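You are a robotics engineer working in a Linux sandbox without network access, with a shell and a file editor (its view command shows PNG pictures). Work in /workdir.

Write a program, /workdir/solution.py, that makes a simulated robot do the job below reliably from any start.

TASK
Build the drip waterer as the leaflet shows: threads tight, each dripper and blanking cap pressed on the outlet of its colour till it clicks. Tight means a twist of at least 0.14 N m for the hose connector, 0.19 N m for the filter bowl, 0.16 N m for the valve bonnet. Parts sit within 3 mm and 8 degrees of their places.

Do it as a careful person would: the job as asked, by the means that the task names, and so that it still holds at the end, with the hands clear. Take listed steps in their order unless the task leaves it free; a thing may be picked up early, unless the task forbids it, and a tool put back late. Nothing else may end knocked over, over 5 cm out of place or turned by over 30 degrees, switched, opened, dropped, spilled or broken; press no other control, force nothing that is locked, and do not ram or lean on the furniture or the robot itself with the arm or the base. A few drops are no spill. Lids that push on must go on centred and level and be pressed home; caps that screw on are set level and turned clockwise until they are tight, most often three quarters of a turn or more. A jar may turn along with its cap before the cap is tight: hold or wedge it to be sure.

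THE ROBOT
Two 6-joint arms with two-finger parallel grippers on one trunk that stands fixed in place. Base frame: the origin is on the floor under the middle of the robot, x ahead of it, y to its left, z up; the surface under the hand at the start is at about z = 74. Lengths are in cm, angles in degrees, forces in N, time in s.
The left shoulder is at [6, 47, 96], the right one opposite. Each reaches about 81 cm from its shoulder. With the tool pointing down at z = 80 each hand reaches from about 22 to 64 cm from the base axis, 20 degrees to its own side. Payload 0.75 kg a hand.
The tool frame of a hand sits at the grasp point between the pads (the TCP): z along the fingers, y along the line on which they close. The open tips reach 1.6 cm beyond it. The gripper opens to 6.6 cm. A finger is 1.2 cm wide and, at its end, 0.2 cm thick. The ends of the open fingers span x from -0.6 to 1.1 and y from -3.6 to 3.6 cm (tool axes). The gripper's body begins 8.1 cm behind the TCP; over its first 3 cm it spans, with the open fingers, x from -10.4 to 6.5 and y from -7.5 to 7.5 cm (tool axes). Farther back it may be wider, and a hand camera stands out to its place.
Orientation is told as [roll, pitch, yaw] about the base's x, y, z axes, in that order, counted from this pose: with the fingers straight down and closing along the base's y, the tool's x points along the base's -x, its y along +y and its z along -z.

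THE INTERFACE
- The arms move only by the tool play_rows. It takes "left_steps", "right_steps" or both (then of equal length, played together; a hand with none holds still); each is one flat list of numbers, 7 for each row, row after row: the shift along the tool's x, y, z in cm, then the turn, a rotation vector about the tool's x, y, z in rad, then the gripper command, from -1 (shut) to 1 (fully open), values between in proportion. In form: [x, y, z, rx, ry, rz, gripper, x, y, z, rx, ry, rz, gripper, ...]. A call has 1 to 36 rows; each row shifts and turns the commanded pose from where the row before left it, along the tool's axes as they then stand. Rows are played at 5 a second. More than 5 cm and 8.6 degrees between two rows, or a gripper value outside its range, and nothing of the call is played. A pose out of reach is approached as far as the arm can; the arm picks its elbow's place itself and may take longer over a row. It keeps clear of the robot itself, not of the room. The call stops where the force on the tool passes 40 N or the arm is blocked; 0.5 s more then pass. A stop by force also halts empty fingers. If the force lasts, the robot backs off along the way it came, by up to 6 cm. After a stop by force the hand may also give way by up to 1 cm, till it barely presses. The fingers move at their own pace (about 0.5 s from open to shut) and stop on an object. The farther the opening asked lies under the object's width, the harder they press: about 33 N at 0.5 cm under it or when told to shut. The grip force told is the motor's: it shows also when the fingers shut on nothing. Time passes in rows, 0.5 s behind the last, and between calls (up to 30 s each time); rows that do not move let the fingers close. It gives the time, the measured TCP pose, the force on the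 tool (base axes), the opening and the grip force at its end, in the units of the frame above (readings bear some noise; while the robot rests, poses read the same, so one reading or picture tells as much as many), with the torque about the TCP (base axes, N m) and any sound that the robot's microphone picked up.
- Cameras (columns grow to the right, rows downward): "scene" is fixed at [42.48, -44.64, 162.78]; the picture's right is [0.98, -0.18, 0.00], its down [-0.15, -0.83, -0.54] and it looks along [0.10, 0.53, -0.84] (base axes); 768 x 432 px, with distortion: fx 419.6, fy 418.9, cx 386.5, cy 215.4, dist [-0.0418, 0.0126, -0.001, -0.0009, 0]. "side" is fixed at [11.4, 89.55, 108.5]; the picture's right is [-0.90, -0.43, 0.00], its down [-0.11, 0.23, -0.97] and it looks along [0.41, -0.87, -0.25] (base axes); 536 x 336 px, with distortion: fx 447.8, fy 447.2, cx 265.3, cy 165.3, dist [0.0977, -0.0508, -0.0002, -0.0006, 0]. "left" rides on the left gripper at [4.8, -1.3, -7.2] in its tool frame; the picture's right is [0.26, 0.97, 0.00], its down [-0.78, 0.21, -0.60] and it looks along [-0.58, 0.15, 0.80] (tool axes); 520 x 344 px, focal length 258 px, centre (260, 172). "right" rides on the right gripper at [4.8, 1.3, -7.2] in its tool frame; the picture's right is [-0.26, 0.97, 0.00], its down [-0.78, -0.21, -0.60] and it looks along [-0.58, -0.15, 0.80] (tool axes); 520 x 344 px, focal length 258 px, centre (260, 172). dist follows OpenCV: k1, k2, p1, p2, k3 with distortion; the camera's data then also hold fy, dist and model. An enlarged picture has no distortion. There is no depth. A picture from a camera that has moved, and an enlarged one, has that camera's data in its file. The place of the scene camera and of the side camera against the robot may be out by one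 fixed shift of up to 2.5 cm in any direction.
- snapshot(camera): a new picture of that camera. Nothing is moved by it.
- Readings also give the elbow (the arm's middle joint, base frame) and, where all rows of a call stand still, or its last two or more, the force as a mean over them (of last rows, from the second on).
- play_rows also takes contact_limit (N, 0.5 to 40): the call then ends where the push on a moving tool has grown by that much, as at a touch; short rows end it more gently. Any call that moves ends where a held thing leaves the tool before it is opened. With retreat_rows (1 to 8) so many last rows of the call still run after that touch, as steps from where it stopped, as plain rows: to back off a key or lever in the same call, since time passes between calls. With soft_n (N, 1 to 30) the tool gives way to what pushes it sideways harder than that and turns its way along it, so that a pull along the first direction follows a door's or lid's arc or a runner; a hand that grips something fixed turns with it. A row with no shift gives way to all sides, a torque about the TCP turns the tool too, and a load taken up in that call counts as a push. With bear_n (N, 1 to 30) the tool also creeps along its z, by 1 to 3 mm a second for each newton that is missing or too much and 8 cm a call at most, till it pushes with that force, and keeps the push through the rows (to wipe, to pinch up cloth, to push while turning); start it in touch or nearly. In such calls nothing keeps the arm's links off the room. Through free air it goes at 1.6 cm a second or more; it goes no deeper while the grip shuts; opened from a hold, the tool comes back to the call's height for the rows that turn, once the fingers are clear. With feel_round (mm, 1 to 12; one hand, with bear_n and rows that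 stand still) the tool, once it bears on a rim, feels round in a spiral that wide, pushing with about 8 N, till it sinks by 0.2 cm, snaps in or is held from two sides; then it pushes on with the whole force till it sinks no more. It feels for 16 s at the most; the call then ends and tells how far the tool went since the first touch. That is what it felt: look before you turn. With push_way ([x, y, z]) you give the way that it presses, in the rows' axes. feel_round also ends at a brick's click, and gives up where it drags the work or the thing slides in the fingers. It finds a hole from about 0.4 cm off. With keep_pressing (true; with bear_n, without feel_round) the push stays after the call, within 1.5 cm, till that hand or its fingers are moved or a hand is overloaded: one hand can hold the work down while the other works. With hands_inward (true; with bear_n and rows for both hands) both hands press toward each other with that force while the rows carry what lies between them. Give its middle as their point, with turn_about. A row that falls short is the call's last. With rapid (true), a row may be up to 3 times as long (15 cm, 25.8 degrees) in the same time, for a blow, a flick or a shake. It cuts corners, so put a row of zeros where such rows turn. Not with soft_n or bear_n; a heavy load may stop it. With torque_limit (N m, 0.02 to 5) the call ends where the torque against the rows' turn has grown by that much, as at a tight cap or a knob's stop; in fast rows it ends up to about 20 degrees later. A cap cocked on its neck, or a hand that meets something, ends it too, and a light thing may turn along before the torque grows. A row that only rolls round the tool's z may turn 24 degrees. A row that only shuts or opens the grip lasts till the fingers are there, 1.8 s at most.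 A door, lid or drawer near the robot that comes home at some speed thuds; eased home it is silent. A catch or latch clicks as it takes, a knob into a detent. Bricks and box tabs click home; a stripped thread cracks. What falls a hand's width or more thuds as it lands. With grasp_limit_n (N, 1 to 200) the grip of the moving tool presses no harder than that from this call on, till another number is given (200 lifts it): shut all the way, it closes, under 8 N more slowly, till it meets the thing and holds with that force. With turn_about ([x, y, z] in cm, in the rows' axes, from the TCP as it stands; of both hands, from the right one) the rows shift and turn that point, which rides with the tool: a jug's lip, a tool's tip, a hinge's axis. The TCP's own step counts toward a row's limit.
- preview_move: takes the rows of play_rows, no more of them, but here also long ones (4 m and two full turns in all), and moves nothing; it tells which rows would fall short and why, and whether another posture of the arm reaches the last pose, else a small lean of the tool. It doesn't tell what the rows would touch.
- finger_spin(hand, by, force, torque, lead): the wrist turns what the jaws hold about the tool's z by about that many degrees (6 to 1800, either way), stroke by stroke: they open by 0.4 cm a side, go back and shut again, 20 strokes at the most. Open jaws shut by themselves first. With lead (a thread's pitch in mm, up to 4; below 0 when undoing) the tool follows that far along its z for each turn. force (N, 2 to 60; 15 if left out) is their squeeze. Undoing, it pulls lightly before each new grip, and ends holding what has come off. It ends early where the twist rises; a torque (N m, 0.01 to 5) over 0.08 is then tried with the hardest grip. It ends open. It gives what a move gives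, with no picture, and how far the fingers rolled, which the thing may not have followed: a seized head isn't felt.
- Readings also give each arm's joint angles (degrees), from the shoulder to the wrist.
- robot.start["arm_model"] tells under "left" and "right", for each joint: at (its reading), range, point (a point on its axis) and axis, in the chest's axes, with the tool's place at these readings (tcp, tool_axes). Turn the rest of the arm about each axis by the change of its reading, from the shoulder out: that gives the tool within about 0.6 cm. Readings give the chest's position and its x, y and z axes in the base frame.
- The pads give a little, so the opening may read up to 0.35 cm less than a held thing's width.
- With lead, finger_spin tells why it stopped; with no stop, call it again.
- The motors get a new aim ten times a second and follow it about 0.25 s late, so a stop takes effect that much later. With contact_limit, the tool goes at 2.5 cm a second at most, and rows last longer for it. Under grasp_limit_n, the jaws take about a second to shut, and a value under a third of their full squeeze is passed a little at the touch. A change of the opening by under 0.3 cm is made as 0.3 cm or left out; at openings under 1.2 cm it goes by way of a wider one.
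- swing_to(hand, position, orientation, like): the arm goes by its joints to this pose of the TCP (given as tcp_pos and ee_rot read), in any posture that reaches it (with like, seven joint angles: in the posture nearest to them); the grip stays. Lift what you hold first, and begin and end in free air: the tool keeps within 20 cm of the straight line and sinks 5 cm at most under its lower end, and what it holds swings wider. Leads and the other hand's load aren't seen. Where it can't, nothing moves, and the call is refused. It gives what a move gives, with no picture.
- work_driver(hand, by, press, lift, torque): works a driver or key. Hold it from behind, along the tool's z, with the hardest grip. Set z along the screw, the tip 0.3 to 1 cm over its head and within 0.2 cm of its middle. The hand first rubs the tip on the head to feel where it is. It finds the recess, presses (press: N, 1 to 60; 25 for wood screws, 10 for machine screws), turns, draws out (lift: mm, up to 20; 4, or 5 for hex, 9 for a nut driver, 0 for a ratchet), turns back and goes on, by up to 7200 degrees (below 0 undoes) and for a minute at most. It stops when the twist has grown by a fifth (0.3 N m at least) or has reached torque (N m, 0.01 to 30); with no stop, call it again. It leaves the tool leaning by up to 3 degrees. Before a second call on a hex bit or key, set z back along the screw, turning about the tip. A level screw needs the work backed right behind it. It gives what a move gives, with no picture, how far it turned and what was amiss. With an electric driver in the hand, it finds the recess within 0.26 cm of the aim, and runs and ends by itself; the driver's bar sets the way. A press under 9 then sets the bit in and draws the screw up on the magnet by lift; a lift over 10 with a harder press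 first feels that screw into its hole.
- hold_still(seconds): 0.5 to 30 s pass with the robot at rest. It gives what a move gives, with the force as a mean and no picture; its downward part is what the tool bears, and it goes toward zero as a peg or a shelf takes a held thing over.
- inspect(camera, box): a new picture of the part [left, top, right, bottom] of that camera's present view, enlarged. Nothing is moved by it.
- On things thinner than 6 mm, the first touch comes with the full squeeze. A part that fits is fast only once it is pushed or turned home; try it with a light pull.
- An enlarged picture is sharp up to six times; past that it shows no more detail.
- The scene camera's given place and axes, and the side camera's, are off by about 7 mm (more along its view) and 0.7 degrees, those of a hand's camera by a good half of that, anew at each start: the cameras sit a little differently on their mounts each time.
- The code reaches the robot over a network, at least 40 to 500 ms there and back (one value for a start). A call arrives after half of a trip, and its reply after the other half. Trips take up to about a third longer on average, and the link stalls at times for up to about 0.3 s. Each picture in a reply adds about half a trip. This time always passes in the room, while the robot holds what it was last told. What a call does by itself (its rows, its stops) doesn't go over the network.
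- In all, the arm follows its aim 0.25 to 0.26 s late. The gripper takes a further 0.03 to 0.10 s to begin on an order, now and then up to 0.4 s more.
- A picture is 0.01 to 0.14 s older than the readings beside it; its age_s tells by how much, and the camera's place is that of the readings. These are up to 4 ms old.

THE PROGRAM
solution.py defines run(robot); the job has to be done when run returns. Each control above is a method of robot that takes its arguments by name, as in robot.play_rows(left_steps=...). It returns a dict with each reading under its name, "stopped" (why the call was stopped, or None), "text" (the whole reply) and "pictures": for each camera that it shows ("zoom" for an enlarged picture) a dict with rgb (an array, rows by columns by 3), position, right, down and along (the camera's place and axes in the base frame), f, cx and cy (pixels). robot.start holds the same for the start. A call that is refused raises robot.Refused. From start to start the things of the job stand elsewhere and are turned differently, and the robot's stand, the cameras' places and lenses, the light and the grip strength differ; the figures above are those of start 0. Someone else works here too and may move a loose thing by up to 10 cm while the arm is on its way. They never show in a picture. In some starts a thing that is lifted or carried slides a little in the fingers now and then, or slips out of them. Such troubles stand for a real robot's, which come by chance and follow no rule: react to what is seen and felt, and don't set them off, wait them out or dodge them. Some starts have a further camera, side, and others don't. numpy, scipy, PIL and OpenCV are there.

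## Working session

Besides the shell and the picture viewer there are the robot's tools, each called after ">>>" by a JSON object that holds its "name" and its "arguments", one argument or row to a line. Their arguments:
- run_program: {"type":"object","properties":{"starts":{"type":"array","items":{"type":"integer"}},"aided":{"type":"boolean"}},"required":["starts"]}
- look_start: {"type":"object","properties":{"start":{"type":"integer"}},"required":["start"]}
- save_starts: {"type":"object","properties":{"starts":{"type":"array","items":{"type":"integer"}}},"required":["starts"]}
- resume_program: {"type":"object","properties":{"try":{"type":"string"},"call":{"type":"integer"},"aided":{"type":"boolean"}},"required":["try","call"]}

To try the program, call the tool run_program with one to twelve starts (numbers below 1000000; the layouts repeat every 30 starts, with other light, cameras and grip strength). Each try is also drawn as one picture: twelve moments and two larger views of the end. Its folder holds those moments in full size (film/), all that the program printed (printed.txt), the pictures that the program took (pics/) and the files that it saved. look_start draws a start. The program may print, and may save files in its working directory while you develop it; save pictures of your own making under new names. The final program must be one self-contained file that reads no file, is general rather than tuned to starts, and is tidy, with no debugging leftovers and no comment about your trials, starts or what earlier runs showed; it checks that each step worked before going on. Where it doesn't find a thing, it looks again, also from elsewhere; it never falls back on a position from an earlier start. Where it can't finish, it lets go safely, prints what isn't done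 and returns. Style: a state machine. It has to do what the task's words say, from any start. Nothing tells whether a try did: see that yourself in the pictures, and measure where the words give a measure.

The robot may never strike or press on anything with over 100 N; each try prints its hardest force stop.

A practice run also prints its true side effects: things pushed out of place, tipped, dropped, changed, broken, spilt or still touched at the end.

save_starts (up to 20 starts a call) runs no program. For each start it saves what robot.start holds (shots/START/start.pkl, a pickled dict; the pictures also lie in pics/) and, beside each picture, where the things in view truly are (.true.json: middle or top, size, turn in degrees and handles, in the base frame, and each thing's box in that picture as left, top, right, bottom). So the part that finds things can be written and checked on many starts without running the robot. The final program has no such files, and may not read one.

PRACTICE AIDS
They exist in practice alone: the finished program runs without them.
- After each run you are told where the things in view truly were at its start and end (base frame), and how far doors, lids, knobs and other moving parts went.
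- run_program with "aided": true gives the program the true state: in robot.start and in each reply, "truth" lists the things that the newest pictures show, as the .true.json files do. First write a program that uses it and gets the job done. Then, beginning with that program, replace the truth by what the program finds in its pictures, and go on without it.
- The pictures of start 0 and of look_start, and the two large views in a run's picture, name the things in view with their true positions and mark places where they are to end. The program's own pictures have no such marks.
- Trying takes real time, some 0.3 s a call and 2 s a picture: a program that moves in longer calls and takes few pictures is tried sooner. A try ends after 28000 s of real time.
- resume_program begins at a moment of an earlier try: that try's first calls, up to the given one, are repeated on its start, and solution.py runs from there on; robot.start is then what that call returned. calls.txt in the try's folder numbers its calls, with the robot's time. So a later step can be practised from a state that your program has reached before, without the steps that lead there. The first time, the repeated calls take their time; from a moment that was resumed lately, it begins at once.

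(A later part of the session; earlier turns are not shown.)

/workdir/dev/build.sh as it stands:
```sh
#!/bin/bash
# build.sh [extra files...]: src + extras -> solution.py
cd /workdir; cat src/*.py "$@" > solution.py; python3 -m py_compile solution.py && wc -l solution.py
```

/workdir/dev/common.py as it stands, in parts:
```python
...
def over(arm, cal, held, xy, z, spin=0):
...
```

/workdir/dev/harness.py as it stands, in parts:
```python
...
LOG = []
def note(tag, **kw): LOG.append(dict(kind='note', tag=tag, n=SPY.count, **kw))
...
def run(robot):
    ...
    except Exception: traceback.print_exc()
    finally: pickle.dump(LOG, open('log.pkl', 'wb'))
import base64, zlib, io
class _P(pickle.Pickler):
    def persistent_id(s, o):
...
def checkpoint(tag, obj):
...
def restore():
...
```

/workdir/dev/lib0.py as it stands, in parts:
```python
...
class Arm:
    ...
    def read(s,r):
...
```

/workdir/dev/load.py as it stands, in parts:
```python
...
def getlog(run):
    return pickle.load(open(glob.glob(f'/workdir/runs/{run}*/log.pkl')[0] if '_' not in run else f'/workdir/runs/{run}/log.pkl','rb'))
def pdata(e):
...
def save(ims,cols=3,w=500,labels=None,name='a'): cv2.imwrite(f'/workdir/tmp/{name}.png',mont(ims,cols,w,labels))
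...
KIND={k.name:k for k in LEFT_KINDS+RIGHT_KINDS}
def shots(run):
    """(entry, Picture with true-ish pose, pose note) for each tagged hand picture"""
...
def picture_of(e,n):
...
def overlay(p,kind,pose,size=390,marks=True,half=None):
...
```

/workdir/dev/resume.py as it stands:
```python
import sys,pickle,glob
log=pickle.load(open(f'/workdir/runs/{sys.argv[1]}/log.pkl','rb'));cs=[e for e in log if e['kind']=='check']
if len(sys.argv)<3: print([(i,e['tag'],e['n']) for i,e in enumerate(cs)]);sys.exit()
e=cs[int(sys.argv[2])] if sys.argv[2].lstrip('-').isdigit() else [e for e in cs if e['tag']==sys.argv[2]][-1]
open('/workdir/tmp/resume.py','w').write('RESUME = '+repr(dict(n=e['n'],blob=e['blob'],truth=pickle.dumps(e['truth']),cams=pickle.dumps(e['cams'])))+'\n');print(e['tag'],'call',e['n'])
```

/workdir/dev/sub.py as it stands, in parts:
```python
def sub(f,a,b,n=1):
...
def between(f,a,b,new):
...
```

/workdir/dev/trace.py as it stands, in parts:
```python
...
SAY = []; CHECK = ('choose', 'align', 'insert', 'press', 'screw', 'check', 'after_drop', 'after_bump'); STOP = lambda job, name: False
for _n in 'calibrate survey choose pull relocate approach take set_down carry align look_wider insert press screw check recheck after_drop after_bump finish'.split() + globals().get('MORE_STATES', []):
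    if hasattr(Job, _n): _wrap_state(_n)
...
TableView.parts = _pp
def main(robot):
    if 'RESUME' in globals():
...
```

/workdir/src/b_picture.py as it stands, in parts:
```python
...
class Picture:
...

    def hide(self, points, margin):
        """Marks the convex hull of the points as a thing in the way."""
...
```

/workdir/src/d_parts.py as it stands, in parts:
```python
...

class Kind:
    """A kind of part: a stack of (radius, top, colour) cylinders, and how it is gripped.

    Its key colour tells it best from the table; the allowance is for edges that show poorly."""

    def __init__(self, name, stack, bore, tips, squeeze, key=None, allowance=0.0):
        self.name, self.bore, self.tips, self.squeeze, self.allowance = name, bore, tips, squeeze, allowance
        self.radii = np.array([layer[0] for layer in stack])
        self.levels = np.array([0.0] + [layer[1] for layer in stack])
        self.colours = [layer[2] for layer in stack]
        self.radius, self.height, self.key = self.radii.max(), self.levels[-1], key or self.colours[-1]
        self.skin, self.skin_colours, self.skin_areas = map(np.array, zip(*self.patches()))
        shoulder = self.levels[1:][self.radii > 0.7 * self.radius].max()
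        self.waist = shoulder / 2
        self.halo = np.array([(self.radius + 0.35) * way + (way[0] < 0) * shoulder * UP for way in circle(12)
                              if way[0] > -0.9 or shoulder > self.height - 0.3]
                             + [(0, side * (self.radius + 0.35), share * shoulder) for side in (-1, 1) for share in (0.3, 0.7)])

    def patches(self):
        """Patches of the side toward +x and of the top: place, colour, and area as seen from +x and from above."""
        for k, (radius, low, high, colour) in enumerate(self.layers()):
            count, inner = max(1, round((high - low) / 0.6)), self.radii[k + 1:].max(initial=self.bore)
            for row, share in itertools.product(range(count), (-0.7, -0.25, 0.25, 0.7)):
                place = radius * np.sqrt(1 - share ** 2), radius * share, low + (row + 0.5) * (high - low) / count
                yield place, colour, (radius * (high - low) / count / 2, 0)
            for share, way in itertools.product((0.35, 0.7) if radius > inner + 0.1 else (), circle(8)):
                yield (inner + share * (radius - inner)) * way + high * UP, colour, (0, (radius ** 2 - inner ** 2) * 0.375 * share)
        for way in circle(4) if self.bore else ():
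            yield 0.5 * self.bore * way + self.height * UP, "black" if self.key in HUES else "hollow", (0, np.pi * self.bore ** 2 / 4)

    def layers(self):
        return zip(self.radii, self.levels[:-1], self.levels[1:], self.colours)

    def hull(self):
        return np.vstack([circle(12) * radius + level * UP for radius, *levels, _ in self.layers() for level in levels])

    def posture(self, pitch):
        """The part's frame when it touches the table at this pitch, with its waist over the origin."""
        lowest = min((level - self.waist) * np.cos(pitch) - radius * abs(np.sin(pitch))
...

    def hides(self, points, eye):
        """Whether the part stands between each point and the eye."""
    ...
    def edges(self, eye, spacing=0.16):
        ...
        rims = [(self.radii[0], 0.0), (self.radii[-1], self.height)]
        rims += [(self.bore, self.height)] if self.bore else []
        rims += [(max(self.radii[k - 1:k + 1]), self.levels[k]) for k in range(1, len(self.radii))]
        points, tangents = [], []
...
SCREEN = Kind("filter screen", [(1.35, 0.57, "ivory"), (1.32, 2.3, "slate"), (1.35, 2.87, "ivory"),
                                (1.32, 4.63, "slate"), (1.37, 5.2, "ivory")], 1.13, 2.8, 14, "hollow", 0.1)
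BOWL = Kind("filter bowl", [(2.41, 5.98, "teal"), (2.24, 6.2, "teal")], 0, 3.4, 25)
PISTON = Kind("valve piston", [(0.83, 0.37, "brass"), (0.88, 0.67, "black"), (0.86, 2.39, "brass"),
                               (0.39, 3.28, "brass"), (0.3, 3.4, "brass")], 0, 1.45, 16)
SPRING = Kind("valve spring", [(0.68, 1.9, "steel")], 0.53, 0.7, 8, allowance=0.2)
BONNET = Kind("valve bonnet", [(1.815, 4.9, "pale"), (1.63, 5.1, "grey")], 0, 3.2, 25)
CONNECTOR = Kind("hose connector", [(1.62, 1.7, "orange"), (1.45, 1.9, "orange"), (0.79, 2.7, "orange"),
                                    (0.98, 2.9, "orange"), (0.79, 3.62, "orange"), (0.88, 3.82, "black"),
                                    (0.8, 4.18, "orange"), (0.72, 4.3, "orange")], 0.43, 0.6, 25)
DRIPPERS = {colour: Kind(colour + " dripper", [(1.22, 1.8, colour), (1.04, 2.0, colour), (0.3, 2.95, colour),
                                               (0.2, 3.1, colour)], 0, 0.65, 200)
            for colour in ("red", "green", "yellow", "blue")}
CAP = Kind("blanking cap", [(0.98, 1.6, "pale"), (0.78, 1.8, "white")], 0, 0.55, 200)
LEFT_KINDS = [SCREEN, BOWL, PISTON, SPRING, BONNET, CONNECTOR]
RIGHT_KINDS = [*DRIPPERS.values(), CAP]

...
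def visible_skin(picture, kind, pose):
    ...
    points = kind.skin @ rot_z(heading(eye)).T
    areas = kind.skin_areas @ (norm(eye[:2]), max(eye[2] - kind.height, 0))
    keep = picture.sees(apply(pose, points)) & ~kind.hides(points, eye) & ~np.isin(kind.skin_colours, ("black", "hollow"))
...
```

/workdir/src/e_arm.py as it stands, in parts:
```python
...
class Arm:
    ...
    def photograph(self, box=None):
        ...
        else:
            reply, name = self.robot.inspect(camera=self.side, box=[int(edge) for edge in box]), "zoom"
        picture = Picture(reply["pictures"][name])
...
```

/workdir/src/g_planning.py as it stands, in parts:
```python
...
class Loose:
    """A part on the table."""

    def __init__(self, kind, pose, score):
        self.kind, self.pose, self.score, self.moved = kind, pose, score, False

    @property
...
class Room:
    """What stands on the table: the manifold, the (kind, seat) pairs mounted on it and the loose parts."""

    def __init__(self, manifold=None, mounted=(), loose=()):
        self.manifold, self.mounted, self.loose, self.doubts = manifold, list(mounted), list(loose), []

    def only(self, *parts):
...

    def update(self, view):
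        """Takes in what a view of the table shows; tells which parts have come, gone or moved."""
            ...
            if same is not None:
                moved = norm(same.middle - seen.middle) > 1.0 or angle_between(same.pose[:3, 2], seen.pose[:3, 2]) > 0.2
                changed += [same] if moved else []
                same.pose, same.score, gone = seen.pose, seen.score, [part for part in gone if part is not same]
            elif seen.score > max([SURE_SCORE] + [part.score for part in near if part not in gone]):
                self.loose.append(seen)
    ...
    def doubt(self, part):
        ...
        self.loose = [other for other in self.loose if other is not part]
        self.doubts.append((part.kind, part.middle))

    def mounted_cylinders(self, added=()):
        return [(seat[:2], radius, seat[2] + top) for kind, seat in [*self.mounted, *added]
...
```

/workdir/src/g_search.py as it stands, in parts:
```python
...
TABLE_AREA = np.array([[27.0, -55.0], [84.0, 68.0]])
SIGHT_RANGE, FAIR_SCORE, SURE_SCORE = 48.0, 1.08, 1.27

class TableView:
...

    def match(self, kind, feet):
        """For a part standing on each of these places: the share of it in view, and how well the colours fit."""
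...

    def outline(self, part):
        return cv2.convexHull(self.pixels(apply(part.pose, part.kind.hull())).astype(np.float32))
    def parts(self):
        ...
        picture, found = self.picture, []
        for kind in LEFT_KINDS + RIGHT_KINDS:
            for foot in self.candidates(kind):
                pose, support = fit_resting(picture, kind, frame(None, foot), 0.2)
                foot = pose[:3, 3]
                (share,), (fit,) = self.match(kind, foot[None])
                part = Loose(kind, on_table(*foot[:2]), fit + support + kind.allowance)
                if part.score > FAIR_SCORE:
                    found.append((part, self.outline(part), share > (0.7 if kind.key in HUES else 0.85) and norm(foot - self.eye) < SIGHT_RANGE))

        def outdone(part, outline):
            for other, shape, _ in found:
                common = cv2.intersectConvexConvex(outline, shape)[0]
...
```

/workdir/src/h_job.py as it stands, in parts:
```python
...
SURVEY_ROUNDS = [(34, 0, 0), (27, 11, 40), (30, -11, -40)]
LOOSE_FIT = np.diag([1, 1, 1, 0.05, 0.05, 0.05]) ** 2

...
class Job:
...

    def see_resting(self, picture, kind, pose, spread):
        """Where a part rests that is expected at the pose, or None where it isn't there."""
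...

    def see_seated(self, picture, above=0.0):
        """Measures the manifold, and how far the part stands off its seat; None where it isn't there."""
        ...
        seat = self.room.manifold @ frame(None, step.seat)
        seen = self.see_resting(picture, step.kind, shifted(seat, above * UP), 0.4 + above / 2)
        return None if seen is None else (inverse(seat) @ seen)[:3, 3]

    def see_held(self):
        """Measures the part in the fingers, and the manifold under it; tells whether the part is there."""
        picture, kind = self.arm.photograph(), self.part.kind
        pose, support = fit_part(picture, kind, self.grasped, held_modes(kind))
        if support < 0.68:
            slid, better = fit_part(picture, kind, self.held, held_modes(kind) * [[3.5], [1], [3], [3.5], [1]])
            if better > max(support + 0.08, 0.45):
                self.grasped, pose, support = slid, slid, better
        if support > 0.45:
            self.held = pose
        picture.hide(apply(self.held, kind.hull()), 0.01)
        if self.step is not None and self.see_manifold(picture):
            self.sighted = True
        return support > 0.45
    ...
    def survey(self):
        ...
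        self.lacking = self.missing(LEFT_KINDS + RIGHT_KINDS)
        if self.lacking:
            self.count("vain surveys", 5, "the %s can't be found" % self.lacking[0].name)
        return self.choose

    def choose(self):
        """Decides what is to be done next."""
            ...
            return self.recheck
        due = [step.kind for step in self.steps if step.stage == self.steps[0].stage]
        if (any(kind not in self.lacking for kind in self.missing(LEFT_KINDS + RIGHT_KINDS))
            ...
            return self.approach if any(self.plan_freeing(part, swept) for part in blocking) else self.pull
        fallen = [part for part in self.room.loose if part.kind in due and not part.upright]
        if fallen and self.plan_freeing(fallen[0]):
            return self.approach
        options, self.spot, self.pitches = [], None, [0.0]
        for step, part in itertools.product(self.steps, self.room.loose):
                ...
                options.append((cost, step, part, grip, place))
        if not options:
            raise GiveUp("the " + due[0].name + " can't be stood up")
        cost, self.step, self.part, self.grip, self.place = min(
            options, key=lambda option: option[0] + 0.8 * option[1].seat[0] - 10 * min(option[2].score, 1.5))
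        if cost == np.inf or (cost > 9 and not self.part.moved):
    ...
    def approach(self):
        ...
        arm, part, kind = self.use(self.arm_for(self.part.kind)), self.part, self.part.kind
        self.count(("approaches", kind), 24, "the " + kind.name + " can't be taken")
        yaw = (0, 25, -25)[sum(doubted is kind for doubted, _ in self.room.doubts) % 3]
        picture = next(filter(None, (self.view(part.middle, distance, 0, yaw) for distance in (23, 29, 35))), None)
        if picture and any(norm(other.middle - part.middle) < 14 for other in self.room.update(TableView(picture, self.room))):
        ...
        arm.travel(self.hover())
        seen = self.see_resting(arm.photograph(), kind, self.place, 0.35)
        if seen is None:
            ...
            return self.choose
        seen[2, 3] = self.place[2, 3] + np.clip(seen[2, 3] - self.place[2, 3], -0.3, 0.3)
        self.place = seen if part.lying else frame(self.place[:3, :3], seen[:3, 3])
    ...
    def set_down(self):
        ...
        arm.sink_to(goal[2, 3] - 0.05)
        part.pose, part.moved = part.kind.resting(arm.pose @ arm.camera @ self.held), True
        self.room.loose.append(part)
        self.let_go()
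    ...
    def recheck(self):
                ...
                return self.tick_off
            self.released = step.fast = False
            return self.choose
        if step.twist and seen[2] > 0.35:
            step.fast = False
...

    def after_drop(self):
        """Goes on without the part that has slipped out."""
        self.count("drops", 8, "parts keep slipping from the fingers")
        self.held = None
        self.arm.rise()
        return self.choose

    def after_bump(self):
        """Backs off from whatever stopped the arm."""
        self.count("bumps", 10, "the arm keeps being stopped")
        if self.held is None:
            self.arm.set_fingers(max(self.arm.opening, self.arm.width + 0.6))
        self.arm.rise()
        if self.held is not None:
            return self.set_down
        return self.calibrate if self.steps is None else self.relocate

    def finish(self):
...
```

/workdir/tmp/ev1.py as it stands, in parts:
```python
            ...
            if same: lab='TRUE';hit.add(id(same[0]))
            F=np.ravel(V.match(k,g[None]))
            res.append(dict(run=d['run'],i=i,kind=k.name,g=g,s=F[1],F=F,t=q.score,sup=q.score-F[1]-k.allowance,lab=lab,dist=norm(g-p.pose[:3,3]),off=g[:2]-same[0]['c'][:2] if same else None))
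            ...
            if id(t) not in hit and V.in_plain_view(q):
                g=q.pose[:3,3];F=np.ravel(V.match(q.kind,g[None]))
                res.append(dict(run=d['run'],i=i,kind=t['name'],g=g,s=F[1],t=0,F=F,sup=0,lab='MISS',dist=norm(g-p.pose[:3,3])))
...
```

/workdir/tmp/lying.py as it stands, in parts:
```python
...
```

```bash
cd /workdir && cp -r src src_v28 && python3 - <<'E'
exec(open('dev/sub.py').read())
f='src/d_parts.py'
between(f,'class Kind:','    def layers(self):','''class Kind:
    """A kind of part: a stack of (radius, top, colour) cylinders with holes in its foot and top, and how it is gripped.

    Its key colour tells it best from the table; the allowance is for edges that show poorly."""

    def __init__(self, name, stack, holes, tips, squeeze, key=None, allowance=0.0):
        self.name, self.tips, self.squeeze, self.allowance = name, tips, squeeze, allowance
        self.mouth, self.bore = holes
        self.radii = np.array([layer[0] for layer in stack])
        self.levels = np.array([0.0] + [layer[1] for layer in stack])
        self.colours = [layer[2] for layer in stack]
        self.radius, self.height, self.key = self.radii.max(), self.levels[-1], key or self.colours[-1]
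        self.skin, self.skin_colours, self.skin_areas = map(np.array, zip(*self.patches()))
        shoulder = self.levels[1:][self.radii > 0.7 * self.radius].max()
        self.waist, self.blunt = shoulder / 2, shoulder > self.height - 0.3
        self.halo = np.array([(self.radius + 0.35) * way + (way[0] < 0) * shoulder * UP for way in circle(12)
                              if way[0] > -0.9 or self.blunt]
                             + [(0, side * (self.radius + 0.35), share * shoulder) for side in (-1, 1) for share in (0.3, 0.7)])
        lying = [frame(rot_z(yaw)) @ self.posture(90 * DEG) for yaw in np.arange(0, 360, 15) * DEG]
        self.fallen_postures = [lying[:12], lying[12:]] + [[self.posture(np.pi)]] * int(self.blunt and not self.bore)

    def patches(self):
        """Patches of the side toward +x and of both ends: place, colour, and area as seen from +x, +z and -z."""
        for k, (radius, low, high, colour) in enumerate(self.layers()):
            count, inner = max(1, round((high - low) / 0.6)), self.radii[k + 1:].max(initial=self.bore)
            for row, share in itertools.product(range(count), (-0.7, -0.25, 0.25, 0.7)):
                place = radius * np.sqrt(1 - share ** 2), radius * share, low + (row + 0.5) * (high - low) / count
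                yield place, colour, (radius * (high - low) / count / 2, 0, 0)
            for share, way in itertools.product((0.35, 0.7) if radius > inner + 0.1 else (), circle(8)):
                area = (radius ** 2 - inner ** 2) * 0.375 * share
                yield (inner + share * (radius - inner)) * way + high * UP, colour, (0, area, 0)
        for way in circle(8):
            yield (self.radii[0] + self.mouth) / 2 * way, self.colours[-1], (0, 0, (self.radii[0] ** 2 - self.mouth ** 2) * np.pi / 8)
        for way in circle(4) if self.bore else ():
            colour = "black" if self.key in HUES else "hollow"
            yield 0.5 * self.bore * way + self.height * UP, colour, (0, np.pi * self.bore ** 2 / 4, 0)

''')
sub(f,'''    def hides(self, points, eye):''','''    def end_for_end(self, pose):
        return pose @ frame(rot_x(np.pi), 2 * self.waist * UP)

    def hides(self, points, eye):''')
sub(f,'''        rims += [(self.bore, self.height)] if self.bore else []
''','''        rims += [hole for hole in [(self.mouth, 0.0), (self.bore, self.height)] if hole[0]]
''')
sub(f,'"ivory")], 1.13,','"ivory")], (1.13, 1.13),')
sub(f,'"teal")], 0,','"teal")], (1.95, 0),')
sub(f,'"brass")], 0,','"brass")], (0, 0),')
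sub(f,'"steel")], 0.53,','"steel")], (0.53, 0.53),')
sub(f,'"grey")], 0,','"grey")], (1.36, 0),')
sub(f,'"orange")], 0.43,','"orange")], (1.08, 0.43),')
sub(f,'colour)], 0,','colour)], (0.55, 0),')
sub(f,'"white")], 0,','"white")], (0.55, 0),')
sub(f,'max(eye[2] - kind.height, 0))','max(eye[2] - kind.height, 0), max(-eye[2], 0))')
f='src/g_search.py'
between(f,'    def match(self','    def outline(self','''    def match(self, kind, feet, axis):
        """For a part on each of these feet, along the axis: the share of it in view, and how well the colours fit."""
        sight = unit(self.eye - feet - kind.height / 2 * axis)
        slope, lying = sight @ axis, abs(axis[2]) < 0.7
        toward = unit(sight - np.outer(slope, axis))
        axes = np.stack([toward, np.cross(axis, toward), np.broadcast_to(axis, toward.shape)], 1)
        halo = kind.halo - lying * 0.35 * np.sign(kind.halo[:, :1]) * UP
        halos = halo * np.where(slope[:, None, None] < 0, (-1, 1, 1), 1)
        points = feet[:, None] + np.concatenate([kind.skin @ axes, halos @ axes], 1)
        pixels, count = self.pixels(points), len(kind.skin)
        seen = self.picture.shows(pixels) & (self.past_manifold(points) if len(feet) < 20 else True)
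        facing = np.stack([np.sqrt(1 - slope ** 2), slope * (not lying), -slope * (not lying)], 1)
        areas = np.maximum(facing, 0) @ kind.skin_areas.T
        weights, likeness = areas * seen[:, :count], np.zeros(areas.shape)
        *colours, key = [LYING_COLOURS.get(colour, colour) if lying else colour for colour in (*kind.skin_colours, kind.key)]
        colours = np.array(colours)
        for colour in set(colours):
            likeness[:, colours == colour] = sample(self.maps[colour], pixels[:, :count][:, colours == colour])

        def mean(values, by):
            return (values * by).sum(1) / np.maximum(by.sum(1), 1e-6)

        fill = (mean(likeness, weights) + mean(likeness, weights * (colours == key))) / 2
        spill, wood = (mean(sample(self.maps[colour], pixels[:, count:]), seen[:, count:]) for colour in (key, "wood"))
        return weights.sum(1) / areas.sum(1), fill - spill - 0.8 * np.maximum(0.8 - wood, 0)

    def candidates(self, kind, postures):
        """The places where the colours speak most for a part of this kind, each with the best of the postures."""
        spots = np.stack(np.meshgrid(*[np.arange(*span, 0.3) for span in TABLE_AREA.T], [TABLE]), -1).reshape(-1, 3)
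        spots = spots[np.linalg.norm(spots - self.eye, axis=1) < SIGHT_RANGE + 5]
        key = LYING_COLOURS.get(kind.key, kind.key) if len(postures) > 1 else kind.key
        top = apply(postures[0], kind.hull())[:, 2].max() * UP
        soft = cv2.GaussianBlur(self.maps[key] * (self.picture.hidden == 0), (0, 0), 0.5 * kind.radius * self.scale)
        middles = self.pixels(spots + 0.6 * top).clip(-9, 1000)
        spots = spots[np.all((middles > -9) & (middles < self.picture.size + 9), axis=1)
                      & (soft[tuple(np.clip(middles, 0, self.picture.size - 1).astype(int).T[::-1])] > 0.15)]
        spots = spots[(plate_distance(self.room.manifold, spots) > kind.radius - 0.5) & self.past_manifold(spots + 0.8 * top)]
        if not len(spots):
            return
        shares, scores = np.stack([np.hstack([self.match(kind, some + posture[:3, 3], posture[:3, 2])
                                              for some in np.array_split(spots, 1 + len(spots) // 3000)])
                                   for posture in postures], 1)
        scores = np.where(shares > 0.4, scores - 0.1 * (1 - shares), 0)
        for _ in range(5):
            posture, spot = np.unravel_index(scores.argmax(), scores.shape)
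            if scores.max() < 0.4:
                return
            scores[:, np.linalg.norm(spots - spots[spot], axis=1) < 1.8 * kind.radius] = 0
            yield shifted(postures[posture], spots[spot])

    def share_and_fit(self, kind, pose):
        return np.ravel(self.match(kind, pose[None, :3, 3], pose[:3, 2]))

    def in_plain_view(self, part):
        """Whether the picture is bound to show the part, if it is there."""
        outline = self.outline(part)
        return (norm(part.middle - self.eye) < 0.8 * SIGHT_RANGE and self.share_and_fit(part.kind, part.pose)[0] > 0.97
                and not any(cv2.intersectConvexConvex(outline, self.outline(other))[0] > 0.1 * cv2.contourArea(outline)
                            for other in self.room.loose if norm(other.middle - part.middle) > 1.5))

''')
between(f,'        for kind in LEFT_KINDS + RIGHT_KINDS:\n            for foot','        def outdone','''        for kind in LEFT_KINDS + RIGHT_KINDS:
            for postures in [[np.eye(4)]] + kind.fallen_postures * (kind in self.room.upset):
                for guess in self.candidates(kind, postures):
                    pose, support = fit_resting(picture, kind, guess, 0.2)
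                    share, fit = self.share_and_fit(kind, pose)
                    part = Loose(kind, kind.resting(pose), fit + support + kind.allowance)
                    clear = share > (0.7 if kind.key in HUES else 0.85) and norm(pose[:3, 3] - self.eye) < SIGHT_RANGE
                    if part.score > FAIR_SCORE:
                        found.append((part, self.outline(part), clear))

''')
sub(f,'''SIGHT_RANGE, FAIR_SCORE''','''LYING_COLOURS = dict.fromkeys(("white", "ivory", "pale", "slate", "hollow"), "grey")
SIGHT_RANGE, FAIR_SCORE''')
f='src/g_planning.py'
sub(f,'''        self.manifold, self.mounted, self.loose, self.doubts = manifold, list(mounted), list(loose), []
''','''        self.manifold, self.mounted, self.loose = manifold, list(mounted), list(loose)
        self.doubts, self.upset = [], set()
''')
sub(f,'''the (kind, seat) pairs mounted on it and the loose parts."""''','''the (kind, seat) pairs mounted on it and the loose parts.

    Parts of the upset kinds may have fallen over."""''')
sub('tmp/ev1.py','V.match(k,g[None])','V.share_and_fit(k,q.pose)');sub('tmp/ev1.py','V.match(q.kind,g[None])','V.share_and_fit(q.kind,q.pose)')
E
cat > tmp/ev5.py <<'E'
exec(open('/workdir/tmp/lying.py').read())
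run=sys.argv[1];S=[(e,n) for e,n in shots(run) if e['n']>int(sys.argv[2]) and n['w']>6.3]
ims=[];L=[]
for e,n in S:
    p=picture_of(e,n);room=Room(n['M'],[(KIND[k],s) for k,s in n['mounted']])
    T=[t for t in e['r']['truth'] if t['name'] in KIND and t['foot_top_z'][0]<74.5]
    room.upset={KIND[t['name']] for t in T if t['tilt']>45}
    t0=time.time();V=TableView(p,room);ps=V.parts();s=''
    hit=[]
    for q in ps:
        t=min([t for t in T if t['name']==q.kind.name],key=lambda t:norm(t['centre']-q.middle),default=None)
        ok=t is not None and norm(t['centre']-q.middle)<2.5
        tilt=round(angle_between(q.pose[:3,2],UP)/DEG)
        if ok: hit.append(t)
        if not ok or t['tilt']>45 or tilt>45:
            s+=' %s%s:%.2f(%d/%s h%d d%d)'%('' if ok and abs(tilt-t['tilt'])<30 else 'X',q.kind.name.split()[-1][:4],q.score,tilt,t['tilt'] if ok else '-',heading(q.pose[:,2])/DEG,norm(q.middle-V.eye))
            ims.append(overlay(p,q.kind,inverse(p.pose)@q.pose,150,half=np.hypot(q.kind.radius,q.kind.height/2)+.8));L.append('%d %.2f'%(e['n'],q.score))
    for t in T:
        c=apply(inverse(p.pose),t['centre'])
        if t['tilt']>45 and not any(t is h for h in hit) and norm(c)<40 and p.shows(p.project(c)[None],15)[0]: s+=' MISS '+t['name'].split()[-1]+' d%d'%norm(c)
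    print(e['n'],'%.0fs'%(time.time()-t0),s,flush=True)
save(ims[:100],10,150,L[:100])
E
rm -f tmp/a.png; python3 tmp/ev5.py 027_start48 120
```

```text
124 1s  Xscre:1.10(0/- h0 d23) pist:1.79(90/90 h136 d22)
128 1s  pist:1.84(90/90 h135 d34)
132 1s  Xscre:1.13(0/- h0 d23) pist:1.78(90/90 h136 d24)
137 1s  pist:1.81(90/90 h136 d22)
142 2s  pist:1.82(90/90 h136 d24)
174 2s  Xscre:1.15(0/- h0 d22) Xscre:1.13(0/- h0 d20) pist:1.80(90/90 h136 d23) MISS spring d23
178 2s  pist:1.82(90/90 h135 d32) spri:1.66(90/90 h105 d34)
182 2s  pist:1.77(90/90 h135 d27) spri:1.78(90/90 h90 d24)
187 1s  Xspri:1.20(0/90 h0 d22) spri:1.44(90/90 h90 d22)
192 2s  pist:1.78(90/90 h136 d24) Xspri:1.31(90/- h0 d39) Xspri:1.25(90/- h-1 d39) spri:1.80(90/90 h-86 d28) Xspri:1.11(90/- h179 d39)
202 1s 
238 3s  Xscre:1.22(90/- h101 d37) Xspri:1.11(0/- h0 d39) Xspri:1.15(0/- h0 d39) Xspri:1.30(90/- h149 d38)
271 4s  scre:1.89(90/90 h39 d23) pist:1.72(90/90 h136 d25) spri:1.68(90/90 h100 d29) Xspri:1.30(90/- h-14 d40) Xspri:1.42(90/- h178 d40) Xspri:1.41(90/- h-14 d40) bonn:1.58(90/90 h-54 d22)
275 3s  scre:1.92(90/90 h39 d35) pist:1.74(90/90 h136 d37) spri:1.86(90/90 h-77 d41) spri:1.31(90/90 h-166 d41) bonn:1.51(90/90 h-54 d33)
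279 5s  scre:1.58(90/90 h39 d20) Xspri:1.17(0/- h0 d44) Xspri:1.44(90/- h0 d44) Xspri:1.30(90/- h165 d44) bonn:1.70(90/90 h125 d22)
284 3s  scre:1.71(90/90 h39 d23) pist:1.60(90/90 h136 d26) bonn:1.59(90/90 h125 d21)
289 2s  spri:1.48(90/90 h0 d28) spri:1.56(90/90 h-75 d29)
317 5s  scre:1.76(90/90 h-139 d27) bowl:1.85(90/90 h130 d23) pist:1.74(90/90 h135 d29) bonn:1.77(90/90 h125 d28)
320 4s  scre:1.80(90/90 h40 d38) bowl:1.71(90/90 h-50 d34) pist:1.64(90/90 h135 d39) spri:1.32(90/90 h60 d41) spri:1.91(90/90 h-88 d42) bonn:1.33(90/90 h126 d37)
324 5s  Xscre:1.20(0/- h0 d24) scre:1.32(90/90 h39 d27) bowl:1.86(90/90 h130 d22) pist:1.74(90/90 h136 d26) spri:1.16(90/90 h13 d25) spri:1.58(90/90 h-90 d25) bonn:1.58(90/90 h126 d29)
329 3s  bowl:1.84(90/90 h129 d20) pist:1.67(90/90 h135 d26) spri:1.16(90/90 h-2 d31) spri:1.89(90/90 h-78 d30) spri:1.26(90/90 h-104 d29) MISS screen d24 MISS bonnet d23
335 2s  Xspri:1.11(90/- h30 d48)
365 2s  cap:1.51(90/90 h166 d22)
369 5s  Xcap:1.44(0/90 h0 d34)
373 2s  Xspri:1.10(90/- h-134 d41) cap:1.70(90/90 h-105 d24)
378 5s  cap:1.46(90/90 h-105 d22)
383 3s  Xspri:1.23(90/- h15 d41) Xspri:1.32(90/- h-164 d42)
414 2s  Xcap:1.45(0/90 h0 d26) cap:1.65(90/90 h179 d22)
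418 4s  Xcap:1.48(0/90 h0 d33) Xcap:1.40(0/90 h0 d37)
422 2s  Xcap:1.63(0/90 h0 d24)
427 3s  Xspri:1.15(90/- h-44 d48) Xspri:1.12(90/- h-60 d44) Xcap:1.42(0/90 h0 d27) cap:1.42(90/90 h177 d22)
432 3s  Xspri:1.22(90/- h15 d47)
461 5s  drip:1.66(90/90 h-117 d22) cap:1.70(90/90 h74 d24)
465 4s  drip:1.75(90/90 h-117 d33) cap:1.47(90/90 h164 d33)
469 4s  drip:1.87(90/90 h-117 d24) Xcap:1.76(0/90 h0 d29)
474 5s  Xscre:1.12(90/- h179 d28) drip:1.72(90/90 h-117 d22)
479 3s 
512 2s  drip:1.75(90/90 h-175 d22) Xcap:1.38(0/90 h0 d27)
516 2s  drip:1.78(90/90 h-176 d34) Xcap:1.48(0/90 h0 d39) Xcap:1.51(0/90 h0 d46)
520 2s  drip:1.68(90/90 h-175 d23)
525 2s  drip:1.79(90/90 h-174 d22)
```

View /workdir/tmp/a.png

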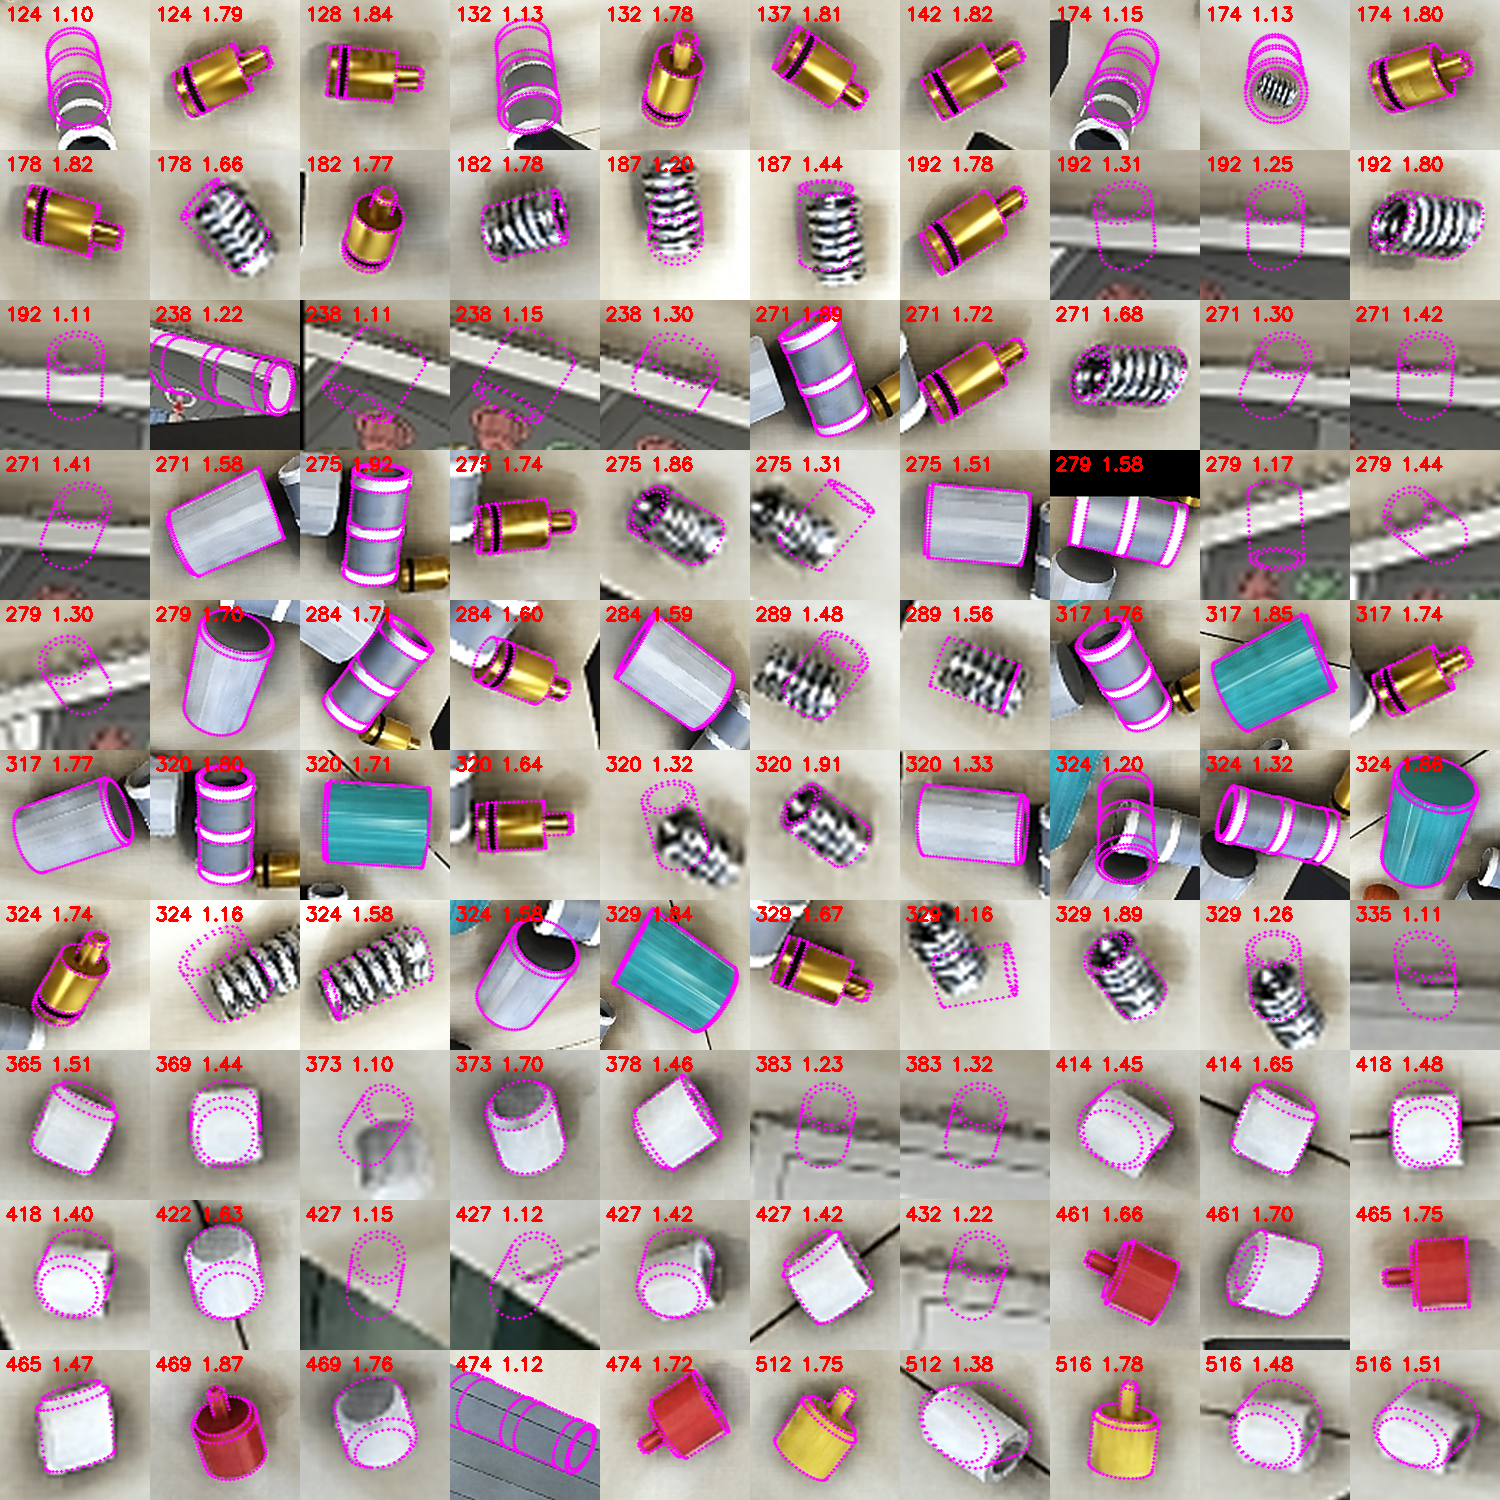

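```bash
cd /workdir && cat runs/02[456]*/trace.txt | grep 'approach > take' | grep -o 's[01]\.[0-9]*' | sort | awk '{a[NR]=$1} END{print NR, a[1],a[2],a[3],a[4],a[5],a[6],a[8],a[10],a[15],a[20],a[30],a[int(NR/2)]}'; grep -h -B1 'approach > take.*s0\.[45]' runs/02[456]*/trace.txt | cut -c1-110 | head -40; python3 - <<'E'
exec(open('/workdir/dev/load.py').read())
import os
for r in sorted(os.listdir('runs')):
    if os.path.exists(f'runs/{r}/log.pkl') and r<'020':
        z=[e for e in getlog(r) if e['kind']=='inspect']
        if z: print(r,[(e['kw']['box'],pdata(e)['rgb'].shape,round(pdata(e)['f']),round(pdata(e)['cx'])) for e in z[:3]]);break
E
```

```text
285 s0.43 s0.52 s0.58 s0.59 s0.64 s0.65 s0.66 s0.68 s0.70 s0.71 s0.73 s0.82
 607 377 choose > approach valve spring -> seat tilt 20 az 0 at [62.65 41.97]
 620 385 approach > take  s0.59
--
 671 410 choose > approach valve spring -> seat tilt 20 az 0 at [63.19 44.36]
 684 418 approach > take  s0.43
--
 549 347 choose > approach valve piston -> seat tilt 20 az 9 at [63.94 34.84]
 563 356 approach > take  / s0.58
--
 589 370 choose > approach valve piston -> seat tilt 20 az 9 at [64.17 34.11]
 603 379 approach > take  / s0.52Traceback (most recent call last):
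  File "<stdin>", line 5, in <module>
KeyError: 'kind'
```

```bash
cd /workdir && python3 - <<'E'
exec(open('dev/sub.py').read())
f='src/d_parts.py'
sub(f,'''        lying = [frame(rot_z(yaw)) @ self.posture(90 * DEG) for yaw in np.arange(0, 360, 15) * DEG]
        self.fallen_postures = [lying[:12], lying[12:]] + [[self.posture(np.pi)]] * int(self.blunt and not self.bore)
''','''        # Groups of ways to rest on the table: standing, lying, and on its head where that looks different.
        self.postures = [[np.eye(4)], [frame(rot_z(yaw * DEG)) @ self.posture(90 * DEG) for yaw in range(0, 360, 15)]]
        self.postures += [[self.posture(np.pi)]] if self.blunt and not self.bore else []
''')
sub(f,'''    def end_for_end(self, pose):
        return pose @ frame(rot_x(np.pi), 2 * self.waist * UP)

''','')
sub(f,'RIGHT_KINDS = [*DRIPPERS.values(), CAP]','RIGHT_KINDS = [*DRIPPERS.values(), CAP]')
open(f,'a').write('''

def fit_posture(pictures, part):
    """The way of resting near the part's place that the pictures bear out best: its pose and its mean support."""
    kind, fits = part.kind, []
    below = np.append(apply(part.pose, kind.waist * UP)[:2], TABLE)
    for posture in itertools.chain(*kind.postures):
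        poses, supports = zip(*[fit_resting(picture, kind, shifted(posture, below), 0.35) for picture in pictures])
        fits.append((kind.resting(poses[np.argmax(supports)]), np.mean(supports)))
    return max(fits, key=lambda fit: fit[1])
''')
f='src/g_search.py'
sub(f,'''        for kind in LEFT_KINDS + RIGHT_KINDS:
            for postures in [[np.eye(4)]] + kind.fallen_postures * (kind in self.room.upset):''','''        for kind in self.room.unmounted():
            for postures in kind.postures if kind in self.room.upset else kind.postures[:1]:''')
sub(f,'fit + support + kind.allowance)','fit + support + kind.allowance * (pose[2, 2] > 0.7))')
f='src/g_planning.py'
sub(f,'''    """A part on the table."""

    def __init__(self, kind, pose, score):
        self.kind, self.pose, self.score, self.moved = kind, pose, score, False
''','''    """A part on the table; of an examined one it is known from close by how it rests."""

    def __init__(self, kind, pose, score):
        self.kind, self.pose, self.score = kind, pose, score
        self.moved = self.examined = False
''')
sub(f,'''    def update(self, view):''','''    def unmounted(self):
        mounted = [kind for kind, _ in self.mounted]
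        return [kind for kind in LEFT_KINDS + RIGHT_KINDS if mounted.count(kind) < (2 if kind is CAP else 1)]

    def update(self, view):''')
between(f,'''                moved = norm(same.middle''','''            elif seen.score''','''                gone = [part for part in gone if part is not same]
                if norm(same.middle - seen.middle) > 1.0:
                    same.examined, changed = False, changed + [same]
                if not same.examined:
                    same.pose, same.score = seen.pose, seen.score
''')
sub(f,'''        self.doubts.append((part.kind, part.middle))
''','''        self.doubts.append((part.kind, part.middle))
        self.upset.add(part.kind)
''')
f='src/b_picture.py'
sub(f,'''    def hide(self''','''    def box(self, point, radius):
        """The part of the picture that shows a ball about the point."""
        half = min(self.f * radius / point[2], self.size.min() / 2)
        middle = np.clip(self.project(point), half, self.size - half)
        return [int(edge) for edge in (*middle - half, *middle + half)]

    def hide(self''')
f='src/e_arm.py'
sub(f,'box=[int(edge) for edge in box]','box=box')
f='src/h_job.py'
sub(f,'''LOOSE_FIT =''','''# Close views of a part that may have fallen over: tilt, yaw and spin of the tool in degrees.
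CLOSE_VIEWS = [(0, 0, 0), (25, 50, 0), (25, -50, 0), (0, 0, 130)]
LOOSE_FIT =''')
between(f,'    def see_resting(self','    def see_seated','')
sub(f,'''        seen = self.see_resting(picture, step.kind, shifted(seat, above * UP), 0.4 + above / 2)
        return None if seen is None else (inverse(seat) @ seen)[:3, 3]
''','''        seen, support = fit_resting(picture, step.kind, shifted(seat, above * UP), 0.4 + above / 2)
        return (inverse(seat) @ seen)[:3, 3] if support > 0.42 else None
''')
sub(f,'''        picture, kind = self.arm.photograph(), self.part.kind
        pose, support''','''        picture, kind = self.arm.photograph(), self.part.kind
        if self.arm.width < kind.radius:
            raise Dropped("the fingers are empty")
        pose, support''')
sub(f,'''        if support > 0.45:
            self.held = pose
''','''        if support > 0.45:
            self.held = pose
        else:
            self.room.upset.add(kind)
''')
sub(f,'''        if self.lacking:
''','''        self.room.upset.update(self.lacking)
        if self.lacking:
''')
sub(f,'''    def choose(self):''','''    def examine(self):
        """Looks closely from several sides whether a part is there, and whether it stands, lies or stands on its head."""
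        arm, part, pictures = self.use(self.arm_for(self.part.kind)), self.part, []
        for angles in CLOSE_VIEWS:
            picture = self.view(part.middle, 20, *angles) or self.view(part.middle, 29, *angles)
            if picture is not None:
                middle = apply(inverse(picture.pose), part.middle)
                pictures.append(arm.photograph(picture.box(middle, part.kind.height / 2 + part.kind.radius + 1)))
        pose, support = fit_posture(pictures, part) if pictures else (None, 0.0)
        if support > 0.4:
            part.pose, part.examined = pose, True
        else:
            self.room.doubt(part)
        return self.choose

    def choose(self):''')
sub(f,'''        due = [step.kind''','''        self.part = next((part for part in self.room.loose if part.kind in self.room.upset and not part.examined), None)
        if self.part is not None:
            return self.examine
        due = [step.kind''')
between(f,'''        fallen = [part for part''','''        options, self.spot''','')
sub(f,'''        if not options:
            raise GiveUp(''','''        if not options:
            if any(self.plan_freeing(part) for part in self.room.loose if part.kind in due):
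                return self.approach
            raise GiveUp(''')
between(f,'''        self.count(("approaches", kind)''','''        picture = next(filter''','''        yaw = (0, 25, -25)[self.count(("approaches", kind), 24, "the " + kind.name + " can't be taken") % 3]
''')
between(f,'''        seen = self.see_resting(arm''','''        seen[2, 3] =''','''        seen, support = fit_resting(arm.photograph(), kind, self.place, 0.35)
        if support < 0.62 and not part.examined:
            self.room.upset.add(kind)
            return self.choose
        if support < 0.42:
            self.room.doubt(part)
            return self.choose
''')
sub(f,'''        part.pose, part.moved = part.kind.resting(arm.pose @ arm.camera @ self.held), True
''','''        part.pose, part.moved, part.examined = part.kind.resting(arm.pose @ arm.camera @ self.held), True, False
''')
sub(f,'''            self.released = step.fast = False
''','''            self.released = step.fast = False
            self.room.upset.add(kind)
''')
between(f,'    def after_drop(self):','    def after_bump','''    def after_drop(self):
        """Looks round where the part has slipped out; where that was over its seat, it may be on it."""
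        self.count("drops", 8, "parts keep slipping from the fingers")
        arm, step, below = self.arm, self.step, np.append(self.arm.pose[:2, 3], TABLE)
        held, self.held = self.held, None
        arm.rise()
        if held is not None:
            self.room.upset.add(self.part.kind)
            if step is not None and norm((apply(self.room.manifold, step.seat) - below)[:2]) < 3:
                self.released, step.fast = True, not (step.clicks or step.twist)
            for yaw in (0, 45, -45):
                picture = self.view(below, 30, 0, yaw) if self.missing([self.part.kind]) else None
                if picture is not None:
                    self.room.update(TableView(picture, self.room))
        return self.choose

''')
sub('dev/trace.py',"'calibrate survey choose","'calibrate survey examine choose")
sub('dev/trace.py',"def main(robot):","""_fp = fit_posture
def fit_posture(pictures, part):
    globals()['_QUIET'] = True
    try: T, s = _fp(pictures, part)
    finally: globals()['_QUIET'] = False
    SAY.append('%s %d views s%.2f tilt %d h%d at %s truth %s' % (part.kind.name, len(pictures), s, angle_between(T[:3, 2], UP) / DEG + .5, heading(T[:, 2]) / DEG, apply(T, part.kind.height / 2 * UP), [(t['centre'], t['tilt']) for t in (SPY.truth or []) if t['name'] == part.kind.name]))
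    note('posture', kind_=part.kind.name, pose=part.pose, T=T, s=s); return T, s
def main(robot):""")
sub('dev/harness.py',"    finally: pickle.dump(LOG, open('log.pkl', 'wb'))","""    finally:
        b = pickle.dumps(LOG); M = 35000000
        for k in range(0, len(b), M): open('log.pkl' + ('.%d' % (k // M) if k else ''), 'wb').write(b[k:k + M])""")
sub('dev/load.py',"""    return pickle.load(open(glob.glob(f'/workdir/runs/{run}*/log.pkl')[0] if '_' not in run else f'/workdir/runs/{run}/log.pkl','rb'))""","""    return pickle.loads(b''.join(open(f,'rb').read() for f in sorted(glob.glob(f'/workdir/runs/{run}/log.pkl*'))))""")
sub('dev/resume.py',"log=pickle.load(open(f'/workdir/runs/{sys.argv[1]}/log.pkl','rb'))","log=pickle.loads(b''.join(open(f,'rb').read() for f in sorted(glob.glob(f'/workdir/runs/{sys.argv[1]}/log.pkl*'))))")
E
cat > dev/x_examine.py <<'E'
def main(robot):
    job, name = restore(); SPY.job = job; job.room.upset = set(LEFT_KINDS + RIGHT_KINDS); job.room.loose = []; job.room.doubts = []
    job.survey()
    for part in list(job.room.loose):
        job.part = part; job.examine()
    job.part = None; checkpoint('examined', (job, 'choose'))
E
python3 dev/resume.py 027_start48 fallen; dev/build.sh dev/harness.py tmp/resume.py dev/trace.py dev/x_examine.py; grep -n "log.pkl" dev/*.py | cut -c1-80
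```

```text
fallen call 525
2322 solution.py
dev/dataset.py:6:    if run[:3]<sys.argv[1] or os.path.exists(f'/workdir/data/{r
dev/harness.py:38:        for k in range(0, len(b), M): open('log.pkl' + ('.%d' 
dev/load.py:24:    return pickle.loads(b''.join(open(f,'rb').read() for f in sor
dev/resume.py:2:log=pickle.loads(b''.join(open(f,'rb').read() for f in sorted(gl
```

>>> {"name": "resume_program", "arguments": {
  "try": "027_start48",
  "call": 525,
  "aided": true
}}

```text
start 48: the program ran to its end; ended at 1799 s after 357 calls; force stops 1, the hardest at 40 N; side effects: none; picture: runs/029_start48/film.png
truly, at the start (base frame, cm): drip manifold middle [60.8, 17.0, 77.5], turned -66.0 degrees; filter screen middle [56.8, 57.4, 76.6], turned -88.0 degrees; valve piston middle [57.8, 38.8, 75.7], turned -62.0 degrees; valve spring middle [49.3, 44.3, 75.0], turned -58.0 degrees; filter bowl middle [38.5, 61.6, 77.1], turned -54.0 degrees; valve bonnet middle [67.7, 57.4, 76.5], turned -95.0 degrees; hose connector middle [54.9, 44.1, 76.1], turned -98.0 degrees; blue dripper middle [63.5, -10.0, 75.5], turned -63.0 degrees; yellow dripper middle [38.1, 4.8, 75.5], turned -82.0 degrees; green dripper middle [40.7, -9.4, 75.5], turned -122.0 degrees; red dripper middle [51.3, -14.5, 75.5], turned -98.0 degrees; blanking cap middle [56.1, -5.4, 74.9], turned -70.0 degrees; blanking cap middle [55.1, -22.7, 74.9], turned -65.0 degrees
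truly, at the end (base frame, cm): drip manifold middle [60.8, 17.0, 77.5], turned -66.0 degrees; filter screen middle [51.2, 48.4, 75.4], turned -51.0 degrees; valve piston middle [51.2, 52.7, 74.9], turned 47.0 degrees; valve spring middle [49.1, 59.9, 74.7], turned 6.0 degrees; filter bowl middle [43.3, 45.9, 76.4], turned -140.0 degrees; valve bonnet middle [52.9, 43.7, 75.8], turned 36.0 degrees; hose connector middle [48.8, 36.5, 76.1], turned -101.0 degrees; blue dripper middle [63.5, -10.0, 75.5], turned -63.0 degrees; yellow dripper middle [34.5, -5.1, 75.2], turned 96.0 degrees; green dripper middle [40.7, -9.4, 75.5], turned -122.0 degrees; red dripper middle [50.2, -36.7, 75.2], turned -26.0 degrees; blanking cap middle [42.3, -18.4, 75.0], turned 178.0 degrees; blanking cap middle [48.6, -27.5, 75.0], turned 166.0 degrees
```

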